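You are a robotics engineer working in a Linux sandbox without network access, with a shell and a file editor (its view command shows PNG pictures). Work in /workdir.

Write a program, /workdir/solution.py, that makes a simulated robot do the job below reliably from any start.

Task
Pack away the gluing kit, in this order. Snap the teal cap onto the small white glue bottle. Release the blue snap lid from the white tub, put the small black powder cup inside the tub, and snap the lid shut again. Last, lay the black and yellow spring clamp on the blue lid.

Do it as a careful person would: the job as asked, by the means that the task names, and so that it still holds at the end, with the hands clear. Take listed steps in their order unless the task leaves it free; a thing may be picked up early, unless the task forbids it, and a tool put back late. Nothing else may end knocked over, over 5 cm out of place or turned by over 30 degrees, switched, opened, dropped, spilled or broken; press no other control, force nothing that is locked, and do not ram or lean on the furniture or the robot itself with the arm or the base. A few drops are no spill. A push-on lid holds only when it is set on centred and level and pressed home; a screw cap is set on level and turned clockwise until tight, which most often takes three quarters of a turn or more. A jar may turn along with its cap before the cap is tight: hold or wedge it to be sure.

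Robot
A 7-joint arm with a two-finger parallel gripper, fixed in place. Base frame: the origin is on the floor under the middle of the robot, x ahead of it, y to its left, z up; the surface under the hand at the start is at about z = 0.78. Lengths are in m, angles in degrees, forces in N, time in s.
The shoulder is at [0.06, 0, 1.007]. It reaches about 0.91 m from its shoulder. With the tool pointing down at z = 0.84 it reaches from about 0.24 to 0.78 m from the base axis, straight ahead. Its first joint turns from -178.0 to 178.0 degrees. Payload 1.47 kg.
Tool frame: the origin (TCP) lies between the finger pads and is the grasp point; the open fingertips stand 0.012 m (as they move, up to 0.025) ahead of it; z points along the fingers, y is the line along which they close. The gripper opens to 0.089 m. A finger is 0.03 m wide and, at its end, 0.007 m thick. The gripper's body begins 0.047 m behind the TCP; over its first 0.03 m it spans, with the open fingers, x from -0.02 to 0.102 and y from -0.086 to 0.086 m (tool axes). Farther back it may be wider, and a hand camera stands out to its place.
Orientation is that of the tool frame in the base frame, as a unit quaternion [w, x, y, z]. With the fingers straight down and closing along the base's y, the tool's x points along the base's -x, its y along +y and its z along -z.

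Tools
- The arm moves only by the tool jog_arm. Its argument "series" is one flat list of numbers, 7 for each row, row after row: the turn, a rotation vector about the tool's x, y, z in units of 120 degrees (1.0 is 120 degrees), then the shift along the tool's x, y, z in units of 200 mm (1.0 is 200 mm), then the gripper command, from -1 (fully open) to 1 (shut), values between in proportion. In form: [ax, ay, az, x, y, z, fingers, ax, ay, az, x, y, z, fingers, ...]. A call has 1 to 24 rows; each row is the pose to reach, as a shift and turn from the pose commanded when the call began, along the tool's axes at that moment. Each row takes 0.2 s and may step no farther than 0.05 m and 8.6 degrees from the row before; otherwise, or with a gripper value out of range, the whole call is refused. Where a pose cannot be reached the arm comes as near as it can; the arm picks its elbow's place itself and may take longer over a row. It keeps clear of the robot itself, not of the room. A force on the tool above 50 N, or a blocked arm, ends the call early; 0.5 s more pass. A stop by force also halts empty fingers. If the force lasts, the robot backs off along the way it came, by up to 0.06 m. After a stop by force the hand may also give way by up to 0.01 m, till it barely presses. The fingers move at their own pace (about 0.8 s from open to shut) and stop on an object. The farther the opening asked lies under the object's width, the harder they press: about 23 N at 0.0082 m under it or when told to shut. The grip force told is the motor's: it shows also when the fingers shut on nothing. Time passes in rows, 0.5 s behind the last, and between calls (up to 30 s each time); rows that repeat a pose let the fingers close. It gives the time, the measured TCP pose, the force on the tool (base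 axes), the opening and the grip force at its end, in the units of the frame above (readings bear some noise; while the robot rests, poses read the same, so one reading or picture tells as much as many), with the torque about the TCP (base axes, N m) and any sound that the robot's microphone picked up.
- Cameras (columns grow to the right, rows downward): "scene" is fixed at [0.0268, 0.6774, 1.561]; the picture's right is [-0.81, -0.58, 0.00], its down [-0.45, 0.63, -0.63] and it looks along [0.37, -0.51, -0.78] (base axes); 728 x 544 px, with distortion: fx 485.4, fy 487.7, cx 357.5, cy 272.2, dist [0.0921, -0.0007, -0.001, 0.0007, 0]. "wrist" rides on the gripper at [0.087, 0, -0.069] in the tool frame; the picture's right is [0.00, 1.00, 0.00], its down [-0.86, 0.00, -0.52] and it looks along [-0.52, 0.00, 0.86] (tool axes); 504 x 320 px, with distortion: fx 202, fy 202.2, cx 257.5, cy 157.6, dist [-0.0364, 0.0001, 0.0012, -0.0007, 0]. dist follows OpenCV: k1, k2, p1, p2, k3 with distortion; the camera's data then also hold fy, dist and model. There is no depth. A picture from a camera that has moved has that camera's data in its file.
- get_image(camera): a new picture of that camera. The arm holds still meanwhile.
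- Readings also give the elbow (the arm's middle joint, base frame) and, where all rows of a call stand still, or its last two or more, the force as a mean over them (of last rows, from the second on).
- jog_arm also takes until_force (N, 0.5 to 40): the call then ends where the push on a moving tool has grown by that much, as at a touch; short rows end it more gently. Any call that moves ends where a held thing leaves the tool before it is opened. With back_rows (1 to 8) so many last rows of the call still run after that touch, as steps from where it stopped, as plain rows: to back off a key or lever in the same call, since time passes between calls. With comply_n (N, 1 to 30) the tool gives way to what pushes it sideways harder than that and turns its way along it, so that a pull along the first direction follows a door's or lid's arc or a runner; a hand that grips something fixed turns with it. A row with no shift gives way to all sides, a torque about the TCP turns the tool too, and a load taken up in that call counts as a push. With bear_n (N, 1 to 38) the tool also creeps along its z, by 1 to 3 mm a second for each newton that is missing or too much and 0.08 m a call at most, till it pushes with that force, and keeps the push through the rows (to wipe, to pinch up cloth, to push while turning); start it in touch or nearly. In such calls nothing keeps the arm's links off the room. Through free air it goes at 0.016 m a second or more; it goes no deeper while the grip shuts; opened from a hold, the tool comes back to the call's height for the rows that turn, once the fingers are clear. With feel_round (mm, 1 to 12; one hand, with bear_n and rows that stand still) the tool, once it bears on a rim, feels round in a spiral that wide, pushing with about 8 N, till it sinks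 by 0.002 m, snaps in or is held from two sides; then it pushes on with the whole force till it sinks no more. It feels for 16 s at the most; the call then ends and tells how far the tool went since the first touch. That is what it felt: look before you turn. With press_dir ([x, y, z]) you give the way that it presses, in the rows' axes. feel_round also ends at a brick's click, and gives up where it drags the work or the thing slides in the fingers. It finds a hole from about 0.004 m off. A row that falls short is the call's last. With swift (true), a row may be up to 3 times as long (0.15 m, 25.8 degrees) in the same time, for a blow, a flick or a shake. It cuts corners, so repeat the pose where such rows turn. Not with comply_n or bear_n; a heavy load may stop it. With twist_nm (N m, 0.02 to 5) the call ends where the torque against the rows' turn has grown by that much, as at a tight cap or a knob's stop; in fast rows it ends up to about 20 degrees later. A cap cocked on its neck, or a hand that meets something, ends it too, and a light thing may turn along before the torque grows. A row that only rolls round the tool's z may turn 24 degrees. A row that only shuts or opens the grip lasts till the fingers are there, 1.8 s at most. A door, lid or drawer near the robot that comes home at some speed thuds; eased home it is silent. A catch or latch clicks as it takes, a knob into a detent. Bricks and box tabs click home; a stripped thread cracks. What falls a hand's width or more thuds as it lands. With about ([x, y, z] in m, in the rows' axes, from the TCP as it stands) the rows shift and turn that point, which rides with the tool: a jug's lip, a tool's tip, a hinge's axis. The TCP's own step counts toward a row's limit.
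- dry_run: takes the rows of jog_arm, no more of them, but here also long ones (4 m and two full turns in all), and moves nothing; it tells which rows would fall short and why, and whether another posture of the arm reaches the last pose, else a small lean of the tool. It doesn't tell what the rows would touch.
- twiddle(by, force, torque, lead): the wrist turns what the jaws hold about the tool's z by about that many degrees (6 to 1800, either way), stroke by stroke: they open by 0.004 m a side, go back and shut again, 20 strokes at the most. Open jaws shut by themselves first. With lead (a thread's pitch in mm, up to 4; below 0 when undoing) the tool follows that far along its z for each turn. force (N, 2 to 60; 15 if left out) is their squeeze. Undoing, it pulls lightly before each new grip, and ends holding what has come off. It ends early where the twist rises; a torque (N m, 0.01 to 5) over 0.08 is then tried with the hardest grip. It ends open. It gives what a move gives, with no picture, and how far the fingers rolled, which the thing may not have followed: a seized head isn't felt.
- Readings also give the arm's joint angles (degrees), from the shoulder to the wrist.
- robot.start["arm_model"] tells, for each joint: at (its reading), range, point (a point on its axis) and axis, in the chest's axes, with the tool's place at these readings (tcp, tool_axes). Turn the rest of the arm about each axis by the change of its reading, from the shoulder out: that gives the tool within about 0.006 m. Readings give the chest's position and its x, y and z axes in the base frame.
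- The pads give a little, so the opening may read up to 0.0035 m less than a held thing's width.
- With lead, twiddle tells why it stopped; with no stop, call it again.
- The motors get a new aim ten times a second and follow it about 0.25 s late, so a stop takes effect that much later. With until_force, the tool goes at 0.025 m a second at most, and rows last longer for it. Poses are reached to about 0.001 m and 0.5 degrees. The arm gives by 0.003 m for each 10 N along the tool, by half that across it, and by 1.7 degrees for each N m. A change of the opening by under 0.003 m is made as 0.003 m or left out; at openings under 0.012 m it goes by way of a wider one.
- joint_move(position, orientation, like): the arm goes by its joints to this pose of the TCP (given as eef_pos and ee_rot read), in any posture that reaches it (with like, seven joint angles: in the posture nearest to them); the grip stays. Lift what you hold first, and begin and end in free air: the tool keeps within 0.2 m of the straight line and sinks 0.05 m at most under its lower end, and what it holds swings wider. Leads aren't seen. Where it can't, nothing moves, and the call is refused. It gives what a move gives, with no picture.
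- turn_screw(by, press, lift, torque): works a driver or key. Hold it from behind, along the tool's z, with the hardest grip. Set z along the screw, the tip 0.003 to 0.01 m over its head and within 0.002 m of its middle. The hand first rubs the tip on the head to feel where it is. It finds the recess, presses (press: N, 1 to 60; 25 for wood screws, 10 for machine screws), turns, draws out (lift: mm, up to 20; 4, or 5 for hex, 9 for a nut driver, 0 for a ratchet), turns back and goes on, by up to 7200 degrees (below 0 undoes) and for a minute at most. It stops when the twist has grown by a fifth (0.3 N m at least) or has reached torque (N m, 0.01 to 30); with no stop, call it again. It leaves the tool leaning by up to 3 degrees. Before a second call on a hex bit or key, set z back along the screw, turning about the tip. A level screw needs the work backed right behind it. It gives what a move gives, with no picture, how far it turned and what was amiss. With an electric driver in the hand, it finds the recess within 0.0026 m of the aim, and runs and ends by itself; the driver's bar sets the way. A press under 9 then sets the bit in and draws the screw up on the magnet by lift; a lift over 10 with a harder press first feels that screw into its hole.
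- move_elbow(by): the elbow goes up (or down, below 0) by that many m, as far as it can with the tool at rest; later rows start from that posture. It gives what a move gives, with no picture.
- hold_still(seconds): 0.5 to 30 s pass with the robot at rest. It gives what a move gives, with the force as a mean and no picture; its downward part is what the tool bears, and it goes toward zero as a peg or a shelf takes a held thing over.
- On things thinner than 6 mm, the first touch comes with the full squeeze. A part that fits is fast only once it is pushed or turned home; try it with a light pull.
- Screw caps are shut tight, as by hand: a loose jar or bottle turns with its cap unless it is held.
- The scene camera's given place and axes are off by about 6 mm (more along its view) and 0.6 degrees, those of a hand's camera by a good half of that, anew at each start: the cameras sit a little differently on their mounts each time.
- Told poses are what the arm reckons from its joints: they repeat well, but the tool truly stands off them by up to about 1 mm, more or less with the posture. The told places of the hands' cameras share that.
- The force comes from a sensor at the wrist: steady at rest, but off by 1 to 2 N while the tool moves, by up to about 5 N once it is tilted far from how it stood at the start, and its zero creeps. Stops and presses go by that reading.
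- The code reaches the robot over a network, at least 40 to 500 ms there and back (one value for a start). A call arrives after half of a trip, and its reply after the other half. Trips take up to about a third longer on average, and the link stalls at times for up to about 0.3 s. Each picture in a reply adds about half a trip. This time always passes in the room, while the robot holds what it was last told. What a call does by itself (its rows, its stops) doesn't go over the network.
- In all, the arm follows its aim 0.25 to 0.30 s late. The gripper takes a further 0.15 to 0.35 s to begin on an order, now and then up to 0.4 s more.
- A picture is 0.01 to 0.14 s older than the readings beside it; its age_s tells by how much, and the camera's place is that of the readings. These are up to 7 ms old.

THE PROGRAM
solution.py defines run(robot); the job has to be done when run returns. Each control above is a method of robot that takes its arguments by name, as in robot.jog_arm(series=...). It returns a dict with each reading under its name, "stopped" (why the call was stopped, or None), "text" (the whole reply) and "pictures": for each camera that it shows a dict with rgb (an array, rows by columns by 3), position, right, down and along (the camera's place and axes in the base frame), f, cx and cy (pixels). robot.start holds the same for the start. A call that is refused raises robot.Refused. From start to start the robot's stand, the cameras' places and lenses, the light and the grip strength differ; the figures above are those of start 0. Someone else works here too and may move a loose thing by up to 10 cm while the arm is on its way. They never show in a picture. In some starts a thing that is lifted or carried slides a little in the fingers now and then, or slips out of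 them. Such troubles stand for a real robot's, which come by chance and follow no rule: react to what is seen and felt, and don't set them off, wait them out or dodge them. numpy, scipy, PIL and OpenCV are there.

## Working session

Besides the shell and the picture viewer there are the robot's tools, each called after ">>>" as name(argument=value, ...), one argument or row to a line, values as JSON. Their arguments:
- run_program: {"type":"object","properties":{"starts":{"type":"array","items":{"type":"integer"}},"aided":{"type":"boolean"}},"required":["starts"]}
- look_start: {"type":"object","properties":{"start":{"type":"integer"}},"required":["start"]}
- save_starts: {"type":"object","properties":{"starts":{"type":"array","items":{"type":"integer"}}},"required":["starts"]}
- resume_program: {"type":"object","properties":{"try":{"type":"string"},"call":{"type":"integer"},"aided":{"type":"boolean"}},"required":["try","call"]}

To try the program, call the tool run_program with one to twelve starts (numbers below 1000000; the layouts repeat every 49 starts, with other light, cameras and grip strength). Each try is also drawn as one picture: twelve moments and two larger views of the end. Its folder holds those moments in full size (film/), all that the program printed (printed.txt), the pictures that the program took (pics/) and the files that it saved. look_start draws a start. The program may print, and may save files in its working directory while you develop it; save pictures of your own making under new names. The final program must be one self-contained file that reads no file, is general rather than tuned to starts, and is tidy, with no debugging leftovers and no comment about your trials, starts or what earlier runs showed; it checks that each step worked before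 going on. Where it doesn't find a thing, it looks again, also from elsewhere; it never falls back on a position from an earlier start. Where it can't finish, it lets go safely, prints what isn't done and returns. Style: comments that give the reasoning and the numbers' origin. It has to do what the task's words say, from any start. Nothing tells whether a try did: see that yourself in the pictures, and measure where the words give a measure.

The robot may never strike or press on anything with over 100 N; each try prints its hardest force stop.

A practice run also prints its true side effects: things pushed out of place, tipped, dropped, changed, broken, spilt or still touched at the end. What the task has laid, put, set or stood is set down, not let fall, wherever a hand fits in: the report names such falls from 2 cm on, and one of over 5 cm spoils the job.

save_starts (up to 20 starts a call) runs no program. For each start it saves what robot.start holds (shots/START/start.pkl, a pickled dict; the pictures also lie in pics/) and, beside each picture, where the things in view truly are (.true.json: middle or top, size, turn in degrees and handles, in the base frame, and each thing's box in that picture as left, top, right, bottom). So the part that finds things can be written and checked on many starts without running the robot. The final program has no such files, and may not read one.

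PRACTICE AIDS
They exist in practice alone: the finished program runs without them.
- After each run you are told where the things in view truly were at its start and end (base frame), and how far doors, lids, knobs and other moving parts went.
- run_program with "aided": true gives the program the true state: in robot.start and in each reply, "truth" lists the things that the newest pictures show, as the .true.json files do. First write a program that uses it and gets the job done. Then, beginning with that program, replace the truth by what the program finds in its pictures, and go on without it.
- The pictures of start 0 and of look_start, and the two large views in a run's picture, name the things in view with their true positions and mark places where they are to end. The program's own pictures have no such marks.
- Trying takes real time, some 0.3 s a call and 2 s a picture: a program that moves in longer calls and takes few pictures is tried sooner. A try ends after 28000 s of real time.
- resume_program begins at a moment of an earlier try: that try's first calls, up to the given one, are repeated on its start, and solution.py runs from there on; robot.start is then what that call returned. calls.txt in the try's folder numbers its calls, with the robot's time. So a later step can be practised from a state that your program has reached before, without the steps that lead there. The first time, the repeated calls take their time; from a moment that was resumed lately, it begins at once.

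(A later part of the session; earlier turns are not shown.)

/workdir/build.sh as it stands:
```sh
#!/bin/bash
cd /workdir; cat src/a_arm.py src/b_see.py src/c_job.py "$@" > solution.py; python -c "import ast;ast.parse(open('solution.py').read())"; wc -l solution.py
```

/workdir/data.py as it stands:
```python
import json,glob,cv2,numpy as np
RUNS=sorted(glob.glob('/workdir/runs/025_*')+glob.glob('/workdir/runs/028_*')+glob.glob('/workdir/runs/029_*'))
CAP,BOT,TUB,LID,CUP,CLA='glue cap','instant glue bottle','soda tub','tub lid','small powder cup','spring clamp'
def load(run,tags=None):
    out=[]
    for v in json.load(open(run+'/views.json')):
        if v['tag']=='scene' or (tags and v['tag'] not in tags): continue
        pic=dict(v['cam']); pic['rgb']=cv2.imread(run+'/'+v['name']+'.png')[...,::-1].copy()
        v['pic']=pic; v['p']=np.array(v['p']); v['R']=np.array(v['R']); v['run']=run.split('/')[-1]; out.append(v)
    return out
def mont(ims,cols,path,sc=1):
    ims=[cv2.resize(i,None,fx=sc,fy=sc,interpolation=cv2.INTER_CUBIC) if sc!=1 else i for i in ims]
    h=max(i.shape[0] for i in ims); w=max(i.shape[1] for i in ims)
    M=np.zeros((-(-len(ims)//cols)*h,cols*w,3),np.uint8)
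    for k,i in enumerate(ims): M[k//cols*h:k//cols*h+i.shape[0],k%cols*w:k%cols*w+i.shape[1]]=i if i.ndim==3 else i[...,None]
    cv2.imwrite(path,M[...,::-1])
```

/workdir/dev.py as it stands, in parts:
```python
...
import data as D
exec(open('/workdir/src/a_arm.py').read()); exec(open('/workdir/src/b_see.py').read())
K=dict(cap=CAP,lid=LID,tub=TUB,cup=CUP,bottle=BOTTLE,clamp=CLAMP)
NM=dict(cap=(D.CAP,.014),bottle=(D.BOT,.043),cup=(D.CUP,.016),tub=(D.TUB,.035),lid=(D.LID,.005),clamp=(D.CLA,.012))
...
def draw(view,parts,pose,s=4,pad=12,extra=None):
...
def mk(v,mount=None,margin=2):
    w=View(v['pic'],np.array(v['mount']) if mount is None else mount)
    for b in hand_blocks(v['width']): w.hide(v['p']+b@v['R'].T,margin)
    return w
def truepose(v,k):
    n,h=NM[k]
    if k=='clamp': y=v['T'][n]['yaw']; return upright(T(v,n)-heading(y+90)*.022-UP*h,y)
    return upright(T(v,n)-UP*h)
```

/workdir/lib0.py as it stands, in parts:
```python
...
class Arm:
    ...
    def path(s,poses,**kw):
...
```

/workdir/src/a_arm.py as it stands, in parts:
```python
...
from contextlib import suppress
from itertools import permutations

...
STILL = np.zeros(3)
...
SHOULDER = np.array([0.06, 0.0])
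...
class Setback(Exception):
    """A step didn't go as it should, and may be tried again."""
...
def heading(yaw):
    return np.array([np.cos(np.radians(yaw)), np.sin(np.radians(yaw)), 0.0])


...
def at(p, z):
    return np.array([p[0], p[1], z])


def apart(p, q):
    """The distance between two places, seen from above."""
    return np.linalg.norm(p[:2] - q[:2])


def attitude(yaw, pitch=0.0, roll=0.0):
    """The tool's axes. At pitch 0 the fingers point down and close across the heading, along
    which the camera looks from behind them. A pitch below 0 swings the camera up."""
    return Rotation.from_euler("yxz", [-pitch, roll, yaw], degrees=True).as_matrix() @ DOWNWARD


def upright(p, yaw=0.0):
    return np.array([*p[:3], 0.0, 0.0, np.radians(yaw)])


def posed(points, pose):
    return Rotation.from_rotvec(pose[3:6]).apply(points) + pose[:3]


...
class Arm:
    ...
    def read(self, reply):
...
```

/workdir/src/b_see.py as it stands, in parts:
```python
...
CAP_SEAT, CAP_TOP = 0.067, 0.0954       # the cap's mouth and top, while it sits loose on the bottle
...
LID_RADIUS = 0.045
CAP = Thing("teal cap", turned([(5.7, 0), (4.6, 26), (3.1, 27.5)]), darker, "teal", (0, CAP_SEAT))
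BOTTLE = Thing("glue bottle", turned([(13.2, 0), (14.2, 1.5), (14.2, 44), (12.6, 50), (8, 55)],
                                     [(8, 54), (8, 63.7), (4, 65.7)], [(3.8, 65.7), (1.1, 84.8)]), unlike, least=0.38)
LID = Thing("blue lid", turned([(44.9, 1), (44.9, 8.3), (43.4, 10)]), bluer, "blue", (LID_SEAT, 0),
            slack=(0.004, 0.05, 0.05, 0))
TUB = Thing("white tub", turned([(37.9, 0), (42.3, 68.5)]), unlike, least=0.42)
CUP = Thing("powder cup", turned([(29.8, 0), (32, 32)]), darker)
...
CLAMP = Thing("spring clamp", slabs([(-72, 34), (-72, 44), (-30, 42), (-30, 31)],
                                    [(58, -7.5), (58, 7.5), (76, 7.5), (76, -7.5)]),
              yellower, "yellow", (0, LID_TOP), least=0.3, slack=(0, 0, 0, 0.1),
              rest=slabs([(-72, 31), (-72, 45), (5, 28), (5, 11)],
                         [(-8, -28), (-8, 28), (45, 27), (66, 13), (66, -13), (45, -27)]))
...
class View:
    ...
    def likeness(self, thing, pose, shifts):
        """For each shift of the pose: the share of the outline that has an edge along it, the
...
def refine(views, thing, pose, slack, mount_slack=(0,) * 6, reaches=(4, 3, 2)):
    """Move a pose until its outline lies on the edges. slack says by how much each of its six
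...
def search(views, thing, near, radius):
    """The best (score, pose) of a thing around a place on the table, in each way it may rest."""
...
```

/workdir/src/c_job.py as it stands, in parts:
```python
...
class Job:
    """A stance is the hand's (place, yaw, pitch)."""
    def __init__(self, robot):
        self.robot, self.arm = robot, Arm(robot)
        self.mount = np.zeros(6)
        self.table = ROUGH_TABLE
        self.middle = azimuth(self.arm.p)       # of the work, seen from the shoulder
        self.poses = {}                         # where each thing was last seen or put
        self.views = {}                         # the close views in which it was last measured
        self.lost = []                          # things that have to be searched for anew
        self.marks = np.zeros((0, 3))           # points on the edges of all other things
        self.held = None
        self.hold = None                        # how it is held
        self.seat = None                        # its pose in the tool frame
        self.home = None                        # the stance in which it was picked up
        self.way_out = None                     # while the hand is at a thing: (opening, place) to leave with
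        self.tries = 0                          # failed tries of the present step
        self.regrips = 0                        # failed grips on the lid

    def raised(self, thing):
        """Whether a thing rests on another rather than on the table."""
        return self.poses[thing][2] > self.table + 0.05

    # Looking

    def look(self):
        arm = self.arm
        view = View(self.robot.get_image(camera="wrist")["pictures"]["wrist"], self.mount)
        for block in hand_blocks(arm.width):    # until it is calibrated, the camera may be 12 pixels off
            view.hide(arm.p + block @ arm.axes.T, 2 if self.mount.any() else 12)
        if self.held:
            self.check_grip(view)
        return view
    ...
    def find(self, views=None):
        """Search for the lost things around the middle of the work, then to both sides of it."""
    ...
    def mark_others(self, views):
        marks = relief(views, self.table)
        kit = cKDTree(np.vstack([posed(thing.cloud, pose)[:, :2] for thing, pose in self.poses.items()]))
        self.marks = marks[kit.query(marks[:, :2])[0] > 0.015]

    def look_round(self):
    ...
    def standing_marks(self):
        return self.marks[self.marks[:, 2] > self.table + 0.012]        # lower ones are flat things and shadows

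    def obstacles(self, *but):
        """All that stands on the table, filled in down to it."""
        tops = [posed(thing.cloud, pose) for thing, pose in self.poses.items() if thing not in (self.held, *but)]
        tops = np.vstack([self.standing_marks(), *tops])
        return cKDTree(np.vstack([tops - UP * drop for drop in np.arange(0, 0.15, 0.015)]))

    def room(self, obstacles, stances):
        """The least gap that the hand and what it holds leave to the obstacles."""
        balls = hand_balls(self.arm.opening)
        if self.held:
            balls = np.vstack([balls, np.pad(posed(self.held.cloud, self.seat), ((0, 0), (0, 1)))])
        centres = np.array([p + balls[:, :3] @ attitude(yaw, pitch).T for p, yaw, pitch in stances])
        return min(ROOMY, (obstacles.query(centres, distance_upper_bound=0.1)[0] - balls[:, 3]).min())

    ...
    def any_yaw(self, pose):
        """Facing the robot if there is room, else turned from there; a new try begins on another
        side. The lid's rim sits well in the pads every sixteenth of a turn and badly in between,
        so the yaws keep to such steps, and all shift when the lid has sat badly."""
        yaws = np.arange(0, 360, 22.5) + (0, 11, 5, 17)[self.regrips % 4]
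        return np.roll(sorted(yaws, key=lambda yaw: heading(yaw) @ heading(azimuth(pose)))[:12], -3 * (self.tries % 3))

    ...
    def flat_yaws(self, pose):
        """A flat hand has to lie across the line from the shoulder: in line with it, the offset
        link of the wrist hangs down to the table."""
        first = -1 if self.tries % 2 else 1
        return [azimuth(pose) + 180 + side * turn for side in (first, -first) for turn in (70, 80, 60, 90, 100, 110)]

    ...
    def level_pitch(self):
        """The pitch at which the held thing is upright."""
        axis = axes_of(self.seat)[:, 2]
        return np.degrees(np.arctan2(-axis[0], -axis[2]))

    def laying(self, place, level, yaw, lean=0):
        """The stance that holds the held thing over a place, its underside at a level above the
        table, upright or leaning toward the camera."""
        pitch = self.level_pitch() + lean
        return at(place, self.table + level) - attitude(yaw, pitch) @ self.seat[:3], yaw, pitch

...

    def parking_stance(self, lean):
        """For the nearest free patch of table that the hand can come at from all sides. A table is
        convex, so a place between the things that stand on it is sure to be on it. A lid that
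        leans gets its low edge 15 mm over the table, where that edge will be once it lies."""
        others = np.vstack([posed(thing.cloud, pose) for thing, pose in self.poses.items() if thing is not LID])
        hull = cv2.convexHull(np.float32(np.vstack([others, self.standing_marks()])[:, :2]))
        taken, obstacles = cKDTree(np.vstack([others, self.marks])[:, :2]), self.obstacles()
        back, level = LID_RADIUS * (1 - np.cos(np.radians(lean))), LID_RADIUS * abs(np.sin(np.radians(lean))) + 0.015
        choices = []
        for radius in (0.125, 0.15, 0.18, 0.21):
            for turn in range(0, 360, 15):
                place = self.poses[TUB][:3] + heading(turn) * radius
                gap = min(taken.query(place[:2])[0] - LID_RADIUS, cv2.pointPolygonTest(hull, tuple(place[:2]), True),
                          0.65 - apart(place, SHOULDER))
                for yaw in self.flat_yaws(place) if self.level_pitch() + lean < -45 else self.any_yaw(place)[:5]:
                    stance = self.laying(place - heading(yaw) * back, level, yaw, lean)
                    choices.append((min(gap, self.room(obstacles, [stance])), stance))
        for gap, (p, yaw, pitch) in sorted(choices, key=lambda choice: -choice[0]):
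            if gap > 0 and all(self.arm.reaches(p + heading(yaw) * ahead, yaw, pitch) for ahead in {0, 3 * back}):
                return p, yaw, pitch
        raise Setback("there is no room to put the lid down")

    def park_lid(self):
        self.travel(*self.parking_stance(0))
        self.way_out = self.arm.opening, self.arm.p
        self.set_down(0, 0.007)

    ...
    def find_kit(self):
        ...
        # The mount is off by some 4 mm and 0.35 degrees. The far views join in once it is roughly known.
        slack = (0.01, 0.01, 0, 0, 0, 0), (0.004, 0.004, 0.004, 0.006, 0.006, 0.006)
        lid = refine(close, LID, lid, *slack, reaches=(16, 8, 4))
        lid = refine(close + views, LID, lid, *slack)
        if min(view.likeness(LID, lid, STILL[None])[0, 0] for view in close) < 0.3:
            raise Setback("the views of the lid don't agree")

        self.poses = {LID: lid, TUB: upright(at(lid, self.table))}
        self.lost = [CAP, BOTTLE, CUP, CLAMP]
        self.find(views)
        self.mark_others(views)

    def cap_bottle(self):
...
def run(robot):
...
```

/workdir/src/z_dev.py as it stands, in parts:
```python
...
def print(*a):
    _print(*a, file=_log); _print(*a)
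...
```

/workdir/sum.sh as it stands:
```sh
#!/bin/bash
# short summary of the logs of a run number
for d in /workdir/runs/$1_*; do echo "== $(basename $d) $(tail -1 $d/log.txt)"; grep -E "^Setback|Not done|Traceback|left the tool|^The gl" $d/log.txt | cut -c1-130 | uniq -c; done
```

View /tmp/z.png

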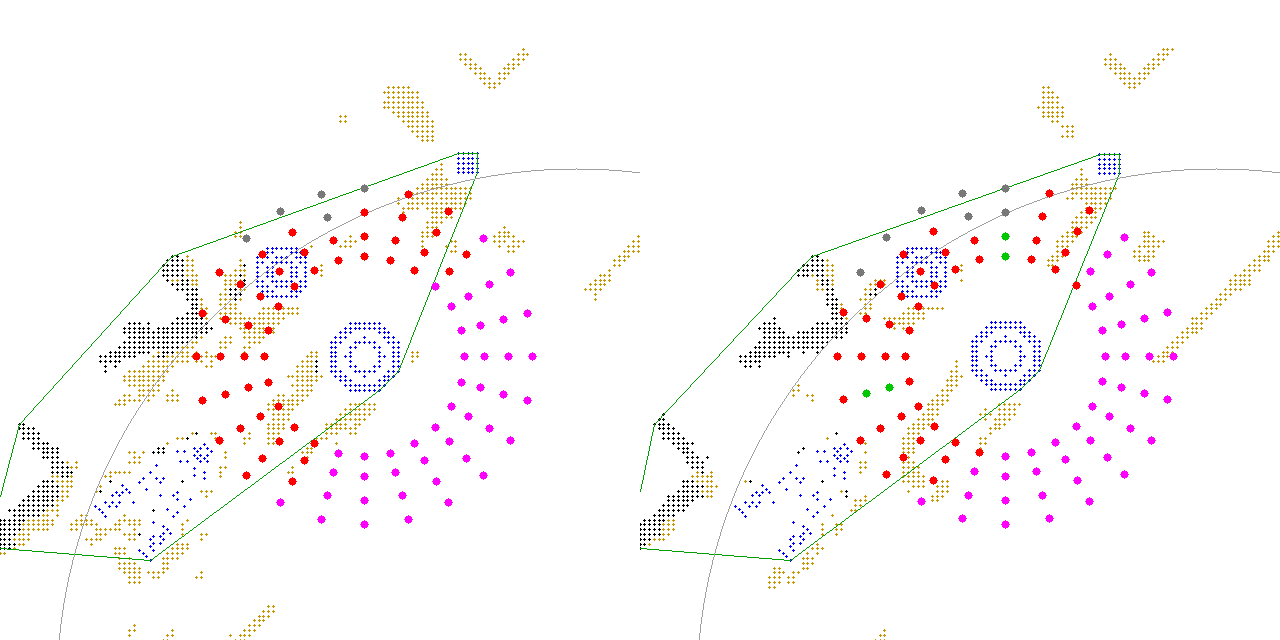

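```bash
cd /workdir && cat > /tmp/park2.py <<'E'
import sys,os,re,pickle; sys.path.insert(0,'/tmp')
from park import *
from multiprocessing import Pool
cv2.setNumThreads(1)
def one(run):
    V=load(run); out=[]
    if len(V)<40 or not V[-1]['T']: return out
    mount=np.array(V[-1]['mount']); table=float(re.search(r'find_kit table (\S+)',open(run+'/log.txt').read())[1])
    idx=[i for i,v in enumerate(V) if abs(v['pitch']+31)<3 and v['p'][2]>1.05]
    first={k:truepose(next(v for v in V if NM[k][0] in v['T']),k) for k in K}
    for s in range(0,len(idx)-6,7):
        vs=[V[i] for i in idx[s:s+7]]; ref=V[max(idx[s+6],7)]
        j=Job.__new__(Job); j.table=table; j.poses={K[k]:truepose(ref,k) if NM[k][0] in ref['T'] else first[k] for k in K}
        j.mark_others([mk(v,mount) for v in vs])
        out.append(dict(run=run.split('/')[-1],s=s,table=table,marks=j.marks,poses={k:j.poses[K[k]] for k in K},first=first))
    return out
if __name__=='__main__':
    runs=[r for n in ('042','043','058','061','067','070') for r in sorted(glob.glob(f'/workdir/runs/{n}_*'))]
    R=sum(Pool(2).map(one,runs),[]); pickle.dump(R,open('/tmp/marks.pkl','wb')); print(len(R))
    for r in R:
        m=r['marks']; d=((m[:,0]+m[:,1])-r['first']['tub'][:2].sum())/2**.5
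        bad=m[(d<-.11)&(m[:,2]>r['table']+.012)]
        if len(bad): print(r['run'],r['s'],len(bad),np.round(bad.min(0),2),np.round(bad.max(0),2))
E
time python /tmp/park2.py
```

```text
82
070_start98 7 5 [ 0.52 -0.07  0.94] [ 0.52 -0.06  0.94]
real	1m6.345s
user	1m56.738s
sys	0m3.575s
```

```bash
cd /workdir && python - <<'E'
s=open('src/c_job.py').read()
old=s[s.index("    def parking_stance("):s.index("    def park_lid(")]
new='''    def parking_stance(self, lean):
        """For the nearest free patch of table that the hand can come at from all sides. A table is
        convex, so a place between those where the kit stood is sure to be on it. Low marks are
        mostly shadows, so a patch that has some only counts as 10 mm tighter. A lid that leans
        gets its low edge 15 mm over the table, where that edge will be once it lies."""
        others = [posed(thing.cloud, pose) for thing, pose in self.poses.items() if thing is not LID]
        taken, marked = (cKDTree(np.vstack([*others, marks])[:, :2]) for marks in (self.standing_marks(), self.marks))
        back, level = LID_RADIUS * (1 - np.cos(np.radians(lean))), LID_RADIUS * abs(np.sin(np.radians(lean))) + 0.015
        obstacles, choices = self.obstacles(), []
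        for radius, turn in product(np.arange(0.125, 0.26, 0.025), range(0, 360, 10)):
            place = self.poses[TUB][:3] + heading(turn) * radius
            gap = min(taken.query(place[:2])[0] - LID_RADIUS, cv2.pointPolygonTest(self.ground, tuple(place[:2]), True),
                      0.65 - apart(place, SHOULDER))
            doubt = 0.01 if marked.query(place[:2])[0] < LID_RADIUS else 0
            for yaw in self.flat_yaws(place) if self.level_pitch() + lean < -45 else self.any_yaw(place)[:5]:
                stance = self.laying(place - heading(yaw) * back, level, yaw, lean)
                if gap > 0 and (room := self.room(obstacles, [stance])) > 0:
                    choices.append((min(gap, room) - doubt, stance))
        for _, (p, yaw, pitch) in sorted(choices, key=lambda choice: -choice[0]):
            if all(self.arm.reaches(p + heading(yaw) * ahead, yaw, pitch) for ahead in {0, 3 * back}):
                return p, yaw, pitch
        raise Setback("there is no room to put the lid down")

'''
s=s.replace(old,new)
old="""        self.marks = np.zeros((0, 3))           # points on the edges of all other things
"""
s=s.replace(old,old+"""        self.ground = None                      # the outline around the places where the kit stood
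""")
old="""        self.lost = [CAP, BOTTLE, CUP, CLAMP]
        self.find(views)
        self.mark_others(views)
"""
assert old in s
s=s.replace(old,old+"""        self.ground = cv2.convexHull(np.float32(self.kit_points()[:, :2]))
""")
old="""        kit = cKDTree(np.vstack([posed(thing.cloud, pose)[:, :2] for thing, pose in self.poses.items()]))
        self.marks = marks[kit.query(marks[:, :2])[0] > 0.015]
"""
assert old in s
s=s.replace(old,"""        self.marks = marks[cKDTree(self.kit_points()[:, :2]).query(marks[:, :2])[0] > 0.015]
""")
old="""    # Looking
"""
s=s.replace(old,'''    def kit_points(self, *but):
        clouds = [posed(thing.cloud, pose) for thing, pose in self.poses.items() if thing not in but]
        return np.vstack([np.zeros((0, 3)), *clouds])

'''+old)
old="""        tops = [posed(thing.cloud, pose) for thing, pose in self.poses.items() if thing not in (self.held, *but)]
        tops = np.vstack([self.standing_marks(), *tops])
"""
assert old in s
s=s.replace(old,"""        tops = np.vstack([self.standing_marks(), self.kit_points(self.held, *but)])
""")
s=s.replace("""        others = [posed(thing.cloud, pose) for thing, pose in self.poses.items() if thing is not LID]
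        taken, marked = (cKDTree(np.vstack([*others, marks])[:, :2]) for marks in (self.standing_marks(), self.marks))
""","""        taken, marked = (cKDTree(np.vstack([self.kit_points(LID), marks])[:, :2])
                         for marks in (self.standing_marks(), self.marks))
""")
open('src/c_job.py','w').write(s)
s=open('src/a_arm.py').read(); open('src/a_arm.py','w').write(s.replace("from itertools import permutations","from itertools import permutations, product"))
E
cat > /tmp/park3.py <<'E'
import sys,os,pickle,time; sys.path.insert(0,'/workdir'); os.chdir('/workdir')
from dev import *
exec(open('/workdir/src_bak_066/c_job.py').read()); Old=Job
exec(open('/workdir/src/c_job.py').read())
from multiprocessing import Pool
class A:
    opening=.083
    def reaches(s,p,yaw,pitch): return apart(p,SHOULDER)<.70
def one(a):
    i,r=a; rng=np.random.default_rng(i); out=[]
    for case in ('plain','moved','moved','flip'):
        P={K[k]:p.copy() for k,p in r['first'].items()}; P[CAP]=upright(at(P[BOTTLE],r['table']+CAP_SEAT))
        if case=='moved':
            for _ in range(50):
                t=[CUP,CLAMP,BOTTLE,TUB][rng.integers(4)]; q=P[t]+[*heading(rng.uniform(0,360))*rng.uniform(.04,.1),0,0,rng.uniform(-.7,.7)]
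                rest=np.vstack([posed(u.cloud,p) for u,p in P.items() if u not in (t,LID,CAP)]+[r['marks'][r['marks'][:,2]>r['table']+.03]])
                if cKDTree(rest[:,:2]).query(posed(t.cloud,q)[:,:2])[0].min()>.015 and (q[0]+q[1]-r['first']['tub'][:2].sum())/2**.5>-.08: P[t]=q; break
            P[CAP]=upright(at(P[BOTTLE],r['table']+CAP_SEAT))
        if case=='flip': P[CUP]=P[TUB].copy()
        for C in (Old,Job):
            j=C.__new__(C); j.table=r['table']; j.arm=A(); j.tries=j.regrips=0; j.marks=r['marks']; j.held=LID; j.seat=np.array([-.0237,0,.0123,0,np.pi,0]); j.poses=P
            j.ground=cv2.convexHull(np.float32(np.vstack([posed(K[k].cloud,p) for k,p in r['first'].items()])[:,:2]))
            lean=-80 if case=='flip' else 0; t0=time.process_time()
            try:
                p,yaw,pitch=j.parking_stance(lean); pl=p+attitude(yaw,pitch)@j.seat[:3]+heading(yaw)*LID_RADIUS*(1-np.cos(np.radians(lean)))
                kit=cKDTree(np.vstack([posed(u.cloud,q) for u,q in P.items() if u is not LID])[:,:2]).query(pl[:2])[0]-LID_RADIUS
                out.append((case,C is Job,1,kit*1e3,((pl[0]+pl[1]-r['first']['tub'][:2].sum())/2**.5+.139)*1e3,apart(pl,P[TUB])*1e3,apart(pl,SHOULDER)*1e3,j.room(j.obstacles(),[(p,yaw,pitch)])*1e3,time.process_time()-t0))
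            except Setback: out.append((case,C is Job,0,*[np.nan]*6))
    return out
if __name__=='__main__':
    R=[r for r in pickle.load(open('/tmp/marks.pkl','rb')) if r['s']==0]
    O=sum(Pool(2).map(one,list(enumerate(R))),[])
    for case in ('plain','moved','flip'):
        for new in (False,True):
            A_=np.array([o[2:] for o in O if o[:2]==(case,new)])
            print(case,'new' if new else 'old','found %d/%d'%(A_[:,0].sum(),len(A_)),*['| %s %.0f/%.0f/%.0f'%(n,np.nanmin(A_[:,k]),np.nanmedian(A_[:,k]),np.nanmax(A_[:,k])) for k,n in enumerate(('kit gap','edge','from tub','reach','room'),1)],'cpu %.1f'%np.nanmax(A_[:,6]))
E
time python /tmp/park3.py
```

```text
plain old found 57/58 | kit gap 22/35/70 | edge 139/201/321 | from tub 125/125/210 | reach 380/513/645 | room 7/20/20 cpu 0.3
plain new found 58/58 | kit gap 15/32/37 | edge 128/219/227 | from tub 125/125/175 | reach 389/505/599 | room 18/20/20 cpu 0.3
moved old found 114/116 | kit gap 7/35/114 | edge 91/176/324 | from tub 125/125/210 | reach 347/500/645 | room 7/20/20 cpu 0.3
moved new found 116/116 | kit gap 15/36/74 | edge 118/181/253 | from tub 125/125/175 | reach 381/477/599 | room 17/20/20 cpu 0.3
flip old found 58/58 | kit gap 22/36/120 | edge 139/215/321 | from tub 125/150/210 | reach 380/519/637 | room 13/20/20 cpu 0.6
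flip new found 58/58 | kit gap 15/37/37 | edge 128/128/211 | from tub 125/125/175 | reach 389/462/522 | room 20/20/20 cpu 0.5
real	1m9.491s
user	2m2.991s
sys	0m0.148s
```

```bash
cd /workdir && cat /tmp/exp_lid.py; tail -25 runs/061_*/solution.py | tail -32; ls -d runs/061_*
```

```text
import os
_rng = np.random.default_rng(int.from_bytes(os.urandom(4), 'little'))
_D = dict(when=_rng.choice(['open_tub', 'shut_tub']), done=False)
_travel = Job.travel
def _dropping(self, p, yaw, pitch):
    a = self.arm
    if self.held is LID and not _D['done'] and _S.get('step') == _D['when']:
        _D['done'] = True
        off = _rng.uniform(.025, .085)
        rows = a.course(at(p, a.p[2]), yaw, pitch, .003)
        row = min(rows, key=lambda r: abs(apart(r[:3] + attitude(*r[3:5]) @ self.seat[:3], self.poses[TUB]) - off))
        a.move(row[:3], *row[3:5], step=.025)
        for k in range(6):
            a.grip(0)
            if not a.pinching(): break
            a.grip(WIDE)
            try: a.jog([(STILL, -heading(a.yaw) * .05)] * 2 + [(STILL, STILL)] * 2, swift=True)
            except Setback: break
        a.grip(0.083); self.robot.hold_still(seconds=1); self.robot.get_image(camera='scene')
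        print('DROP in %s off %.0f ->' % (_D['when'], off * 1e3), _T['tub lid'])
        raise Slip('test drop')
    return _travel(self, p, yaw, pitch)
Job.travel = _dropping
def run(robot):
    job = Job(_Robot(robot))
    for step in (job.find_kit, job.open_tub, job.stow_cup, job.shut_tub, job.withdraw):
        _S['step'] = step.__name__
        if not job.attempt(step): print('Not done', step.__name__); break
    job.robot.get_image(camera='scene'); print('END', job.arm.sound, _T['tub lid'], _T['soda tub'])
runs/061_start43
runs/061_start45
runs/061_start47
runs/061_start48
runs/061_start50
runs/061_start51
runs/061_start52
runs/061_start53
runs/061_start54
runs/061_start55
runs/061_start56
runs/061_start57tail: option used in invalid context -- 2
```

```bash
cd /workdir && ./build.sh src/z_dev.py /tmp/exp_lid.py && awk 'length>120' src/a_arm.py src/b_see.py src/c_job.py | head
```

```text
1325 solution.py
```

>>> run_program(
  starts=[98,103,99,100,101,96,43,45,47,48],
  aided=true,
)

```text
start 98: the program ran to its end; ended at 424 s after 283 calls; force stops 0; side effects: none; picture: runs/071_start98/film.png
truly, at the start (base frame, m): instant glue bottle middle [0.714, 0.135, 0.823], turned -45.0 degrees; soda tub middle [0.474, 0.262, 0.815], turned -45.0 degrees; small powder cup middle [0.58, 0.368, 0.796], turned -45.0 degrees; spring clamp middle [0.32, 0.531, 0.792], turned -45.0 degrees; tub lid middle [0.474, 0.262, 0.848], turned -45.0 degrees; pipe lamp body middle [0.529, 0.543, 0.836], turned -69.0 degrees
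truly, at the end (base frame, m): instant glue bottle middle [0.714, 0.135, 0.823], turned -45.0 degrees; soda tub middle [0.473, 0.26, 0.815], turned -53.0 degrees; spring clamp middle [0.32, 0.531, 0.792], turned -45.0 degrees; tub lid middle [0.473, 0.26, 0.848], turned 58.0 degrees; glue cap middle [0.643, 0.064, 0.794], turned -45.0 degrees; pipe lamp body middle [0.529, 0.543, 0.836], turned -69.0 degrees; teaspoon middle [0.81, 0.223, 0.787], turned 37.0 degrees
Setback: the lid doesn't sit deep enough in the jaws
DROP in shut_tub off 43 -> {'centre': [0.524, 0.159, 0.785], 'yaw': 63.0, 'tilt': 0}
Setback: test drop
END snap {'centre': [0.473, 0.26, 0.848], 'yaw': 58.0, 'tilt': 0} {'centre': [0.473, 0.26, 0.815], 'yaw': -53.0, 'tilt': 0}

start 103: the program ran to its end; ended at 352 s after 203 calls; force stops 0; side effects: none; picture: runs/071_start103/film.png
truly, at the start (base frame, m): instant glue bottle middle [0.714, 0.135, 0.823], turned -45.0 degrees; soda tub middle [0.474, 0.262, 0.815], turned -45.0 degrees; small powder cup middle [0.58, 0.368, 0.796], turned -45.0 degrees; spring clamp middle [0.32, 0.531, 0.792], turned -45.0 degrees; tub lid middle [0.474, 0.262, 0.848], turned -45.0 degrees; glue cap middle [0.643, 0.064, 0.794], turned -45.0 degrees
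truly, at the end (base frame, m): instant glue bottle middle [0.714, 0.135, 0.823], turned -45.0 degrees; soda tub middle [0.464, 0.26, 0.815], turned -44.0 degrees; spring clamp middle [0.32, 0.531, 0.792], turned -45.0 degrees; tub lid middle [0.464, 0.26, 0.848], turned -66.0 degrees; glue cap middle [0.643, 0.064, 0.794], turned -45.0 degrees; pipe lamp body middle [0.529, 0.543, 0.836], turned -69.0 degrees; teaspoon middle [0.81, 0.223, 0.787], turned 37.0 degrees
DROP in open_tub off 81 -> {'centre': [0.559, 0.266, 0.785], 'yaw': -71.0, 'tilt': 0}
Setback: test drop
END snap {'centre': [0.464, 0.26, 0.848], 'yaw': -66.0, 'tilt': 0} {'centre': [0.464, 0.26, 0.815], 'yaw': -44.0, 'tilt': 0}

start 99: the program ran to its end; ended at 536 s after 303 calls; force stops 0; side effects: none; picture: runs/071_start99/film.png
truly, at the start (base frame, m): instant glue bottle middle [0.679, 0.028, 0.823], turned -45.0 degrees; soda tub middle [0.438, 0.156, 0.815], turned -45.0 degrees; small powder cup middle [0.544, 0.262, 0.796], turned -45.0 degrees; spring clamp middle [0.285, 0.425, 0.792], turned -45.0 degrees; tub lid middle [0.438, 0.156, 0.848], turned -45.0 degrees; glue cap middle [0.608, -0.042, 0.794], turned -45.0 degrees
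truly, at the end (base frame, m): instant glue bottle middle [0.679, 0.028, 0.823], turned -45.0 degrees; soda tub middle [0.435, 0.157, 0.815], turned -44.0 degrees; spring clamp middle [0.285, 0.425, 0.792], turned -45.0 degrees; tub lid middle [0.435, 0.157, 0.848], turned 5.0 degrees; pipe lamp body middle [0.494, 0.437, 0.836], turned -69.0 degrees; glue cap middle [0.608, -0.042, 0.794], turned -45.0 degrees; teaspoon middle [0.774, 0.117, 0.787], turned 37.0 degrees
DROP in open_tub off 33 -> {'centre': [0.56, 0.172, 0.785], 'yaw': -108.0, 'tilt': 180}
Setback: test drop
END snap {'centre': [0.435, 0.157, 0.848], 'yaw': 5.0, 'tilt': 0} {'centre': [0.435, 0.157, 0.815], 'yaw': -44.0, 'tilt': 0}

start 100: the program ran to its end; ended at 432 s after 295 calls; force stops 0; side effects: none; picture: runs/071_start100/film.png
truly, at the start (base frame, m): instant glue bottle middle [0.643, 0.064, 0.823], turned -45.0 degrees; soda tub middle [0.403, 0.191, 0.815], turned -45.0 degrees; small powder cup middle [0.509, 0.297, 0.796], turned -45.0 degrees; spring clamp middle [0.25, 0.46, 0.792], turned -45.0 degrees; tub lid middle [0.403, 0.191, 0.848], turned -45.0 degrees; pipe lamp body middle [0.458, 0.473, 0.836], turned -69.0 degrees
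truly, at the end (base frame, m): instant glue bottle middle [0.643, 0.064, 0.823], turned -45.0 degrees; soda tub middle [0.397, 0.191, 0.815], turned -44.0 degrees; spring clamp middle [0.25, 0.46, 0.792], turned -45.0 degrees; tub lid middle [0.397, 0.191, 0.848], turned 74.0 degrees; pipe lamp body middle [0.458, 0.473, 0.836], turned -69.0 degrees; glue cap middle [0.573, -0.007, 0.794], turned -45.0 degrees; teaspoon middle [0.739, 0.152, 0.787], turned 37.0 degrees
DROP in open_tub off 36 -> {'centre': [0.518, 0.199, 0.785], 'yaw': -114.0, 'tilt': 180}
Setback: test drop
Setback: the lid doesn't sit deep enough in the jaws
END snap {'centre': [0.397, 0.191, 0.848], 'yaw': 74.0, 'tilt': 0} {'centre': [0.397, 0.191, 0.815], 'yaw': -44.0, 'tilt': 0}

start 101: the program ran to its end; ended at 500 s after 300 calls; force stops 0; side effects: none; picture: runs/071_start101/film.png
truly, at the start (base frame, m): instant glue bottle middle [0.643, 0.135, 0.823], turned -45.0 degrees; soda tub middle [0.403, 0.262, 0.815], turned -45.0 degrees; small powder cup middle [0.509, 0.368, 0.796], turned -45.0 degrees; spring clamp middle [0.25, 0.531, 0.792], turned -45.0 degrees; tub lid middle [0.403, 0.262, 0.848], turned -45.0 degrees; pipe lamp body middle [0.458, 0.543, 0.836], turned -69.0 degrees; marked pipe middle [0.24, 0.707, 0.848], turned -45.0 degrees
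truly, at the end (base frame, m): instant glue bottle middle [0.643, 0.135, 0.823], turned -45.0 degrees; soda tub middle [0.397, 0.266, 0.815], turned -45.0 degrees; spring clamp middle [0.25, 0.531, 0.792], turned -45.0 degrees; tub lid middle [0.397, 0.266, 0.848], turned -80.0 degrees; pipe lamp body middle [0.458, 0.543, 0.836], turned -69.0 degrees; glue cap middle [0.573, 0.064, 0.794], turned -45.0 degrees; teaspoon middle [0.739, 0.223, 0.787], turned 37.0 degrees
DROP in shut_tub off 60 -> {'centre': [0.436, 0.222, 0.823], 'yaw': -56.0, 'tilt': 63}
Setback: test drop
Setback: the held thing slipped out of the fingers
Setback: the lid doesn't sit deep enough in the jaws
END snap {'centre': [0.397, 0.266, 0.848], 'yaw': -80.0, 'tilt': 0} {'centre': [0.397, 0.266, 0.815], 'yaw': -45.0, 'tilt': 0}

start 96: the program ran to its end; ended at 520 s after 264 calls; force stops 0; side effects: none; picture: runs/071_start96/film.png
truly, at the start (base frame, m): instant glue bottle middle [0.679, 0.099, 0.823], turned -45.0 degrees; soda tub middle [0.438, 0.226, 0.815], turned -45.0 degrees; small powder cup middle [0.544, 0.333, 0.796], turned -45.0 degrees; spring clamp middle [0.285, 0.495, 0.792], turned -45.0 degrees; tub lid middle [0.438, 0.226, 0.848], turned -45.0 degrees; glue cap middle [0.608, 0.029, 0.794], turned -45.0 degrees
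truly, at the end (base frame, m): instant glue bottle middle [0.679, 0.099, 0.823], turned -45.0 degrees; soda tub middle [0.437, 0.223, 0.815], turned -44.0 degrees; spring clamp middle [0.285, 0.495, 0.792], turned -45.0 degrees; tub lid middle [0.437, 0.223, 0.848], turned -21.0 degrees; glue cap middle [0.608, 0.029, 0.794], turned -45.0 degrees; pipe lamp body middle [0.494, 0.508, 0.836], turned -69.0 degrees; teaspoon middle [0.774, 0.188, 0.787], turned 37.0 degrees
DROP in shut_tub off 71 -> {'centre': [0.488, 0.219, 0.824], 'yaw': -100.0, 'tilt': 66}
Setback: test drop
END snap {'centre': [0.437, 0.223, 0.848], 'yaw': -21.0, 'tilt': 0} {'centre': [0.437, 0.223, 0.815], 'yaw': -44.0, 'tilt': 0}

start 43: the program ran to its end; ended at 430 s after 232 calls; force stops 0; side effects: none; picture: runs/071_start43/film.png
truly, at the start (base frame, m): instant glue bottle middle [0.679, 0.099, 0.823], turned -45.0 degrees; soda tub middle [0.438, 0.226, 0.815], turned -45.0 degrees; small powder cup middle [0.544, 0.333, 0.796], turned -45.0 degrees; spring clamp middle [0.285, 0.495, 0.792], turned -45.0 degrees; tub lid middle [0.438, 0.226, 0.848], turned -45.0 degrees; glue cap middle [0.608, 0.029, 0.794], turned -45.0 degrees
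truly, at the end (base frame, m): instant glue bottle middle [0.679, 0.099, 0.823], turned -45.0 degrees; soda tub middle [0.434, 0.23, 0.815], turned -46.0 degrees; spring clamp middle [0.285, 0.495, 0.792], turned -45.0 degrees; tub lid middle [0.434, 0.23, 0.848], turned -76.0 degrees; pipe lamp body middle [0.494, 0.508, 0.836], turned -69.0 degrees; glue cap middle [0.608, 0.029, 0.794], turned -45.0 degrees; teaspoon middle [0.774, 0.188, 0.787], turned 37.0 degrees
DROP in open_tub off 85 -> {'centre': [0.549, 0.228, 0.785], 'yaw': -77.0, 'tilt': 0}
Setback: test drop
Setback: the lid doesn't sit deep enough in the jaws
END snap {'centre': [0.434, 0.23, 0.848], 'yaw': -76.0, 'tilt': 0} {'centre': [0.434, 0.23, 0.815], 'yaw': -46.0, 'tilt': 0}

start 45: the program ran to its end; ended at 640 s after 401 calls; force stops 0; side effects: none; picture: runs/071_start45/film.png
truly, at the start (base frame, m): instant glue bottle middle [0.679, 0.099, 0.823], turned -45.0 degrees; soda tub middle [0.438, 0.226, 0.815], turned -45.0 degrees; small powder cup middle [0.544, 0.333, 0.796], turned -45.0 degrees; spring clamp middle [0.285, 0.495, 0.792], turned -45.0 degrees; tub lid middle [0.438, 0.226, 0.848], turned -45.0 degrees; pipe lamp body middle [0.494, 0.508, 0.836], turned -69.0 degrees; marked pipe middle [0.276, 0.672, 0.848], turned -45.0 degrees; pipe cradle middle [0.276, 0.672, 0.798], turned -45.0 degrees
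truly, at the end (base frame, m): instant glue bottle middle [0.679, 0.099, 0.823], turned -45.0 degrees; soda tub middle [0.434, 0.225, 0.815], turned -46.0 degrees; spring clamp middle [0.285, 0.495, 0.792], turned -45.0 degrees; tub lid middle [0.434, 0.225, 0.848], turned -141.0 degrees; glue cap middle [0.608, 0.029, 0.794], turned -45.0 degrees; pipe lamp body middle [0.494, 0.508, 0.836], turned -69.0 degrees; teaspoon middle [0.774, 0.188, 0.787], turned 37.0 degrees
DROP in open_tub off 71 -> {'centre': [0.405, 0.288, 0.819], 'yaw': 24.0, 'tilt': 53}
Setback: test drop
Setback: the blue lid doesn't stay put
Setback: the blue lid doesn't stay put
Setback: the blue lid doesn't stay put
END snap {'centre': [0.434, 0.225, 0.848], 'yaw': -141.0, 'tilt': 0} {'centre': [0.434, 0.225, 0.815], 'yaw': -46.0, 'tilt': 0}

start 47: the program ran to its end; ended at 642 s after 334 calls; force stops 0; side effects: none; picture: runs/071_start47/film.png
truly, at the start (base frame, m): instant glue bottle middle [0.679, 0.099, 0.823], turned -45.0 degrees; soda tub middle [0.438, 0.226, 0.815], turned -45.0 degrees; small powder cup middle [0.544, 0.333, 0.796], turned -45.0 degrees; spring clamp middle [0.285, 0.495, 0.792], turned -45.0 degrees; tub lid middle [0.438, 0.226, 0.848], turned -45.0 degrees; glue cap middle [0.608, 0.029, 0.794], turned -45.0 degrees
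truly, at the end (base frame, m): instant glue bottle middle [0.679, 0.099, 0.823], turned -45.0 degrees; soda tub middle [0.44, 0.222, 0.815], turned -46.0 degrees; spring clamp middle [0.285, 0.495, 0.792], turned -45.0 degrees; tub lid middle [0.44, 0.222, 0.848], turned -123.0 degrees; glue cap middle [0.608, 0.029, 0.794], turned -45.0 degrees; pipe lamp body middle [0.494, 0.508, 0.836], turned -69.0 degrees; teaspoon middle [0.774, 0.188, 0.787], turned 37.0 degrees
DROP in shut_tub off 55 -> {'centre': [0.575, 0.228, 0.785], 'yaw': -90.0, 'tilt': 180}
Setback: test drop
Setback: the lid doesn't sit deep enough in the jaws
END snap {'centre': [0.44, 0.222, 0.848], 'yaw': -123.0, 'tilt': 0} {'centre': [0.44, 0.222, 0.815], 'yaw': -46.0, 'tilt': 0}

start 48: the program ran to its end; ended at 637 s after 343 calls; force stops 0; side effects: none; picture: runs/071_start48/film.png
truly, at the start (base frame, m): instant glue bottle middle [0.679, 0.099, 0.823], turned -45.0 degrees; soda tub middle [0.438, 0.226, 0.815], turned -45.0 degrees; small powder cup middle [0.544, 0.333, 0.796], turned -45.0 degrees; spring clamp middle [0.285, 0.495, 0.792], turned -45.0 degrees; tub lid middle [0.438, 0.226, 0.848], turned -45.0 degrees
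truly, at the end (base frame, m): instant glue bottle middle [0.679, 0.099, 0.823], turned -45.0 degrees; soda tub middle [0.44, 0.223, 0.815], turned -45.0 degrees; spring clamp middle [0.285, 0.495, 0.792], turned -45.0 degrees; tub lid middle [0.44, 0.223, 0.848], turned -57.0 degrees; glue cap middle [0.608, 0.029, 0.794], turned -45.0 degrees; pipe lamp body middle [0.494, 0.508, 0.836], turned -69.0 degrees; teaspoon middle [0.774, 0.188, 0.787], turned 37.0 degrees
DROP in shut_tub off 32 -> {'centre': [0.557, 0.243, 0.785], 'yaw': -71.0, 'tilt': 180}
Setback: test drop
Setback: the lid doesn't sit deep enough in the jaws
END snap {'centre': [0.44, 0.223, 0.848], 'yaw': -57.0, 'tilt': 0} {'centre': [0.44, 0.223, 0.815], 'yaw': -45.0, 'tilt': 0}
```

```bash
cd /workdir; sed -n '/^DROP/,$p' runs/071_start45/log.txt | grep -E "search blue|confirm|^Setback|approach" | cut -c1-150 | head -34; ./sum.sh 061 | grep -c "stay put"
```

```text
Setback: test drop
 193.7 #117   search blue lid v32 score 0.82 [ 0.408  0.284  0.817 -0.803 -0.439  0.   ] err [ 2.7 -4.3  2.7] tilt 53 1.1s
 197.6 #121   search blue lid v34 score 0.82 [ 0.408  0.284  0.817 -0.807 -0.443  0.   ] err [ 2.7 -4.2  3. ] tilt 53 1.1s
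 206.2 #126   confirm blue lid edged 0.87 seen 1.00 rel 1.00 err [ 2.4 -4.2  2.6] tilt 53
 213.4 #130 approach blue lid err [ 2.4 -4.2  2.6] tilt 53 | p [0.4091 0.2815 0.0612] yaw 299(260) pitch 0.1 w 0.0888 f 0
 247.0 #154   search blue lid v38 score 0.89 [0.396 0.371 0.78  0.003 0.015 0.   ] err [ 0.9 -0.1 -0. ] tilt 0 0.7s
 250.7 #158   search blue lid v40 score 0.88 [0.396 0.371 0.78  0.007 0.011 0.   ] err [ 0.5  0.  -0.2] tilt 0 0.8s
 259.3 #162   confirm blue lid edged 0.74 seen 0.80 rel 0.88 err [ 0.4  0.  -0.2] tilt 0
 260.7 #163 approach blue lid err [ 0.4  0.  -0.2] tilt 0 | p [0.3958 0.3705 0.0494] yaw 270(222) pitch -0.3 w 0.0000 f 22
 280.6 #178   confirm powder cup edged 0.71 seen 0.80 rel 0.98 err [0.6 0.1 0.1] tilt 0
 285.2 #180 approach powder cup err [0.6 0.1 0.1] tilt 0 | p [0.5446 0.3331 0.0442] yaw 225(191) pitch 0.2 w 0.0221 f 0
 293.7 #188   confirm white tub edged 0.72 seen 0.63 rel 0.95 err [-0.1 -0.1  0.1] tilt 0
 299.2 #190 approach white tub err [-0.1 -0.1  0.1] tilt 0 | p [0.4391 0.228  0.0612] yaw 248(217) pitch 0.3 w 0.0357 f 0
 316.9 #204   search blue lid v52 score 0.88 [0.396 0.372 0.78  0.011 0.004 0.   ] err [ 1.5 -0.2  0.5] tilt 0 0.8s
 326.5 #208   confirm blue lid edged 0.53 seen 1.00 rel 0.69 err [ 1.2 -0.3 -0.6] tilt 0
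 333.4 #213   search blue lid v55 score 0.88 [ 0.396  0.372  0.78  -0.003  0.015  0.   ] err [ 1.3 -0.2 -0.2] tilt 0 0.7s
 342.8 #217   confirm blue lid edged 0.53 seen 1.00 rel 0.67 err [ 1.1 -0.2 -0.8] tilt 0
 349.8 #222   search blue lid v58 score 0.88 [0.396 0.372 0.78  0.007 0.005 0.   ] err [ 1.2 -0.2  0.3] tilt 0 0.7s
 359.3 #226   confirm blue lid edged 0.49 seen 1.00 rel 0.62 err [ 1.  -0.3 -0.6] tilt 0
 359.3 #226   ! approach Setback("the blue lid doesn't stay put") p [0.3678 0.4    0.0545] yaw 315(263) pitch 0.1 w 0.0888 f 0
Setback: the blue lid doesn't stay put
 366.2 #231   search blue lid v61 score 0.89 [0.396 0.372 0.78  0.005 0.011 0.   ] err [ 1.1 -0.3  0. ] tilt 0 0.7s
 370.4 #235   search blue lid v63 score 0.88 [0.396 0.372 0.78  0.014 0.019 0.   ] err [ 1.3 -0.4  0.1] tilt 0 0.7s
 378.9 #239   confirm blue lid edged 0.71 seen 0.80 rel 0.88 err [ 1.1 -0.3 -0.5] tilt 0
 380.3 #240 approach blue lid err [ 1.1 -0.3 -0.5] tilt 0 | p [0.3964 0.372  0.0491] yaw 270(222) pitch -0.1 w 0.0000 f 20
 390.4 #247   search blue lid v66 score 0.87 [0.396 0.372 0.781 0.012 0.005 0.   ] err [ 1.2 -0.2  0.5] tilt 0 0.7s
 399.8 #251   confirm blue lid edged 0.50 seen 1.00 rel 0.65 err [ 1.  -0.2 -0.7] tilt 0
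 406.7 #256   search blue lid v69 score 0.88 [0.396 0.372 0.78  0.004 0.008 0.   ] err [ 1.3 -0.2  0.5] tilt 0 0.7s
 416.1 #260   confirm blue lid edged 0.52 seen 1.00 rel 0.68 err [ 1.1 -0.3 -0.2] tilt 0
 422.9 #265   search blue lid v72 score 0.88 [0.396 0.372 0.78  0.005 0.009 0.   ] err [ 1.1 -0.3 -0. ] tilt 0 0.8s
 432.5 #269   confirm blue lid edged 0.54 seen 1.00 rel 0.71 err [ 0.9 -0.4 -0.6] tilt 0
 432.5 #269   ! approach Setback("the blue lid doesn't stay put") p [0.3678 0.3995 0.0546] yaw 315(263) pitch 0.1 w 0.0884 f 0
Setback: the blue lid doesn't stay put
 464.0 #290   search blue lid v82 score 0.88 [ 0.396  0.372  0.78  -0.009  0.022  0.   ] err [ 1.3 -0.2 -0.3] tilt 0 0.7s
1
```

```bash
cd /workdir && cat > /tmp/conf.py <<'E'
import sys,os,re; sys.path.insert(0,'/workdir'); os.chdir('/workdir')
from dev import *
V={v['name']:v for v in load('/workdir/runs/071_start45')}
ims=[]
for n in ('v053','v056'):
    v=V[n]; w=mk(v); p=refine([w],LID,truepose(v,'lid'),LID.slack,reaches=(6,3,2))
    shifts = np.mgrid[-13:14, -13:14, :1].reshape(3, -1).T * 0.0015
    e,t,s=w.likeness(LID,p,np.vstack([STILL,shifts])); f=e/(s+.15); k=f.argmax()
    print(n,e[0],t[0],f[0]/f.max(),e[k],t[k],shifts[k-1])
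    ims+= [draw(w,LID.parts,p,-440,25),draw(w,LID.parts,p+[*shifts[k-1],0,0,0],-440,25)]
mont(ims,4,'/tmp/z.png')
E
python /tmp/conf.py; cat runs/0{42,43,58,61,67,70,71}_*/log.txt | grep "confirm .*rel.*err" | python -c "
import sys,re,numpy as np
R=[]
for l in sys.stdin:
    m=re.search(r'confirm (.*) edged (\S+) seen (\S+) rel (\S+) err \[(.*)\]',l); e=np.array(m[5].split(),float)
    R.append((m[1],float(m[2]),float(m[3]),float(m[4]),round(float(np.hypot(*e[:2])),1)))
print(len(R)); print('moved',[r for r in R if r[4]>8]); print('low',sorted([r for r in R if r[4]<=8 and r[3]<.85],key=lambda r:r[3]))"
```

```text
v053 0.6041342360487694 0.17224415897040582 0.8369045267359184 0.7218675688193538 0.29140012245762426 [-0.009   0.0075  0.    ]
v056 0.5851501337977865 0.14379318775703118 0.7873352000838344 0.743203318911031 0.26601993195557344 [-0.009   0.0075  0.    ]
953
moved [('blue lid', 0.92, 0.77, 1.0, 9.8), ('blue lid', 0.76, 0.79, 1.0, 8.6), ('blue lid', 0.72, 1.0, 0.95, 8.7), ('blue lid', 0.69, 0.79, 1.0, 40.7), ('blue lid', 0.72, 1.0, 0.99, 40.9), ('blue lid', 0.8, 0.8, 1.0, 82.0), ('blue lid', 0.87, 1.0, 1.0, 81.6), ('blue lid', 0.91, 0.77, 0.99, 8.2), ('spring clamp', 0.03, 1.0, 0.28, 46.7), ('spring clamp', 0.01, 1.0, 0.09, 67.6), ('blue lid', 0.91, 0.76, 1.0, 8.1), ('blue lid', 0.79, 0.8, 0.84, 11.4), ('blue lid', 0.88, 1.0, 0.95, 11.5)]
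low [('blue lid', 0.7, 0.03, 0.42, 0.4), ('blue lid', 0.39, 1.0, 0.49, 1.3), ('blue lid', 0.45, 1.0, 0.55, 1.3), ('blue lid', 0.47, 1.0, 0.58, 1.3), ('blue lid', 0.53, 0.23, 0.59, 1.6), ('blue lid', 0.51, 1.0, 0.61, 1.2), ('blue lid', 0.5, 1.0, 0.61, 1.2), ('blue lid', 0.51, 1.0, 0.62, 1.4), ('blue lid', 0.49, 1.0, 0.62, 1.0), ('blue lid', 0.52, 1.0, 0.64, 1.2), ('blue lid', 0.54, 1.0, 0.65, 1.3), ('blue lid', 0.55, 1.0, 0.65, 1.1), ('blue lid', 0.5, 1.0, 0.65, 1.0), ('blue lid', 0.54, 1.0, 0.66, 1.3), ('blue lid', 0.55, 1.0, 0.66, 1.2), ('blue lid', 0.55, 1.0, 0.66, 1.2), ('blue lid', 0.51, 1.0, 0.66, 0.3), ('blue lid', 0.55, 1.0, 0.67, 1.2), ('blue lid', 0.53, 1.0, 0.67, 1.1), ('blue lid', 0.56, 1.0, 0.68, 1.3), ('blue lid', 0.56, 1.0, 0.68, 1.1), ('blue lid', 0.52, 1.0, 0.68, 1.1), ('blue lid', 0.51, 1.0, 0.68, 0.4), ('blue lid', 0.53, 1.0, 0.68, 0.4), ('blue lid', 0.53, 1.0, 0.69, 1.2), ('blue lid', 0.65, 0.23, 0.71, 1.9), ('blue lid', 0.54, 1.0, 0.71, 1.0), ('blue lid', 0.49, 1.0, 0.72, 0.6), ('blue lid', 0.47, 1.0, 0.74, 0.6), ('blue lid', 0.67, 0.27, 0.76, 1.9), ('blue lid', 0.52, 1.0, 0.8, 0.6), ('white tub', 0.65, 0.63, 0.82, 1.2), ('blue lid', 0.64, 0.8, 0.82, 1.7), ('blue lid', 0.67, 0.8, 0.83, 0.4), ('blue lid', 0.61, 1.0, 0.83, 1.0), ('powder cup', 0.62, 0.8, 0.84, 0.5), ('powder cup', 0.63, 0.78, 0.84, 1.5), ('blue lid', 0.73, 1.0, 0.84, 1.4), ('blue lid', 0.69, 0.8, 0.84, 1.6)]
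```

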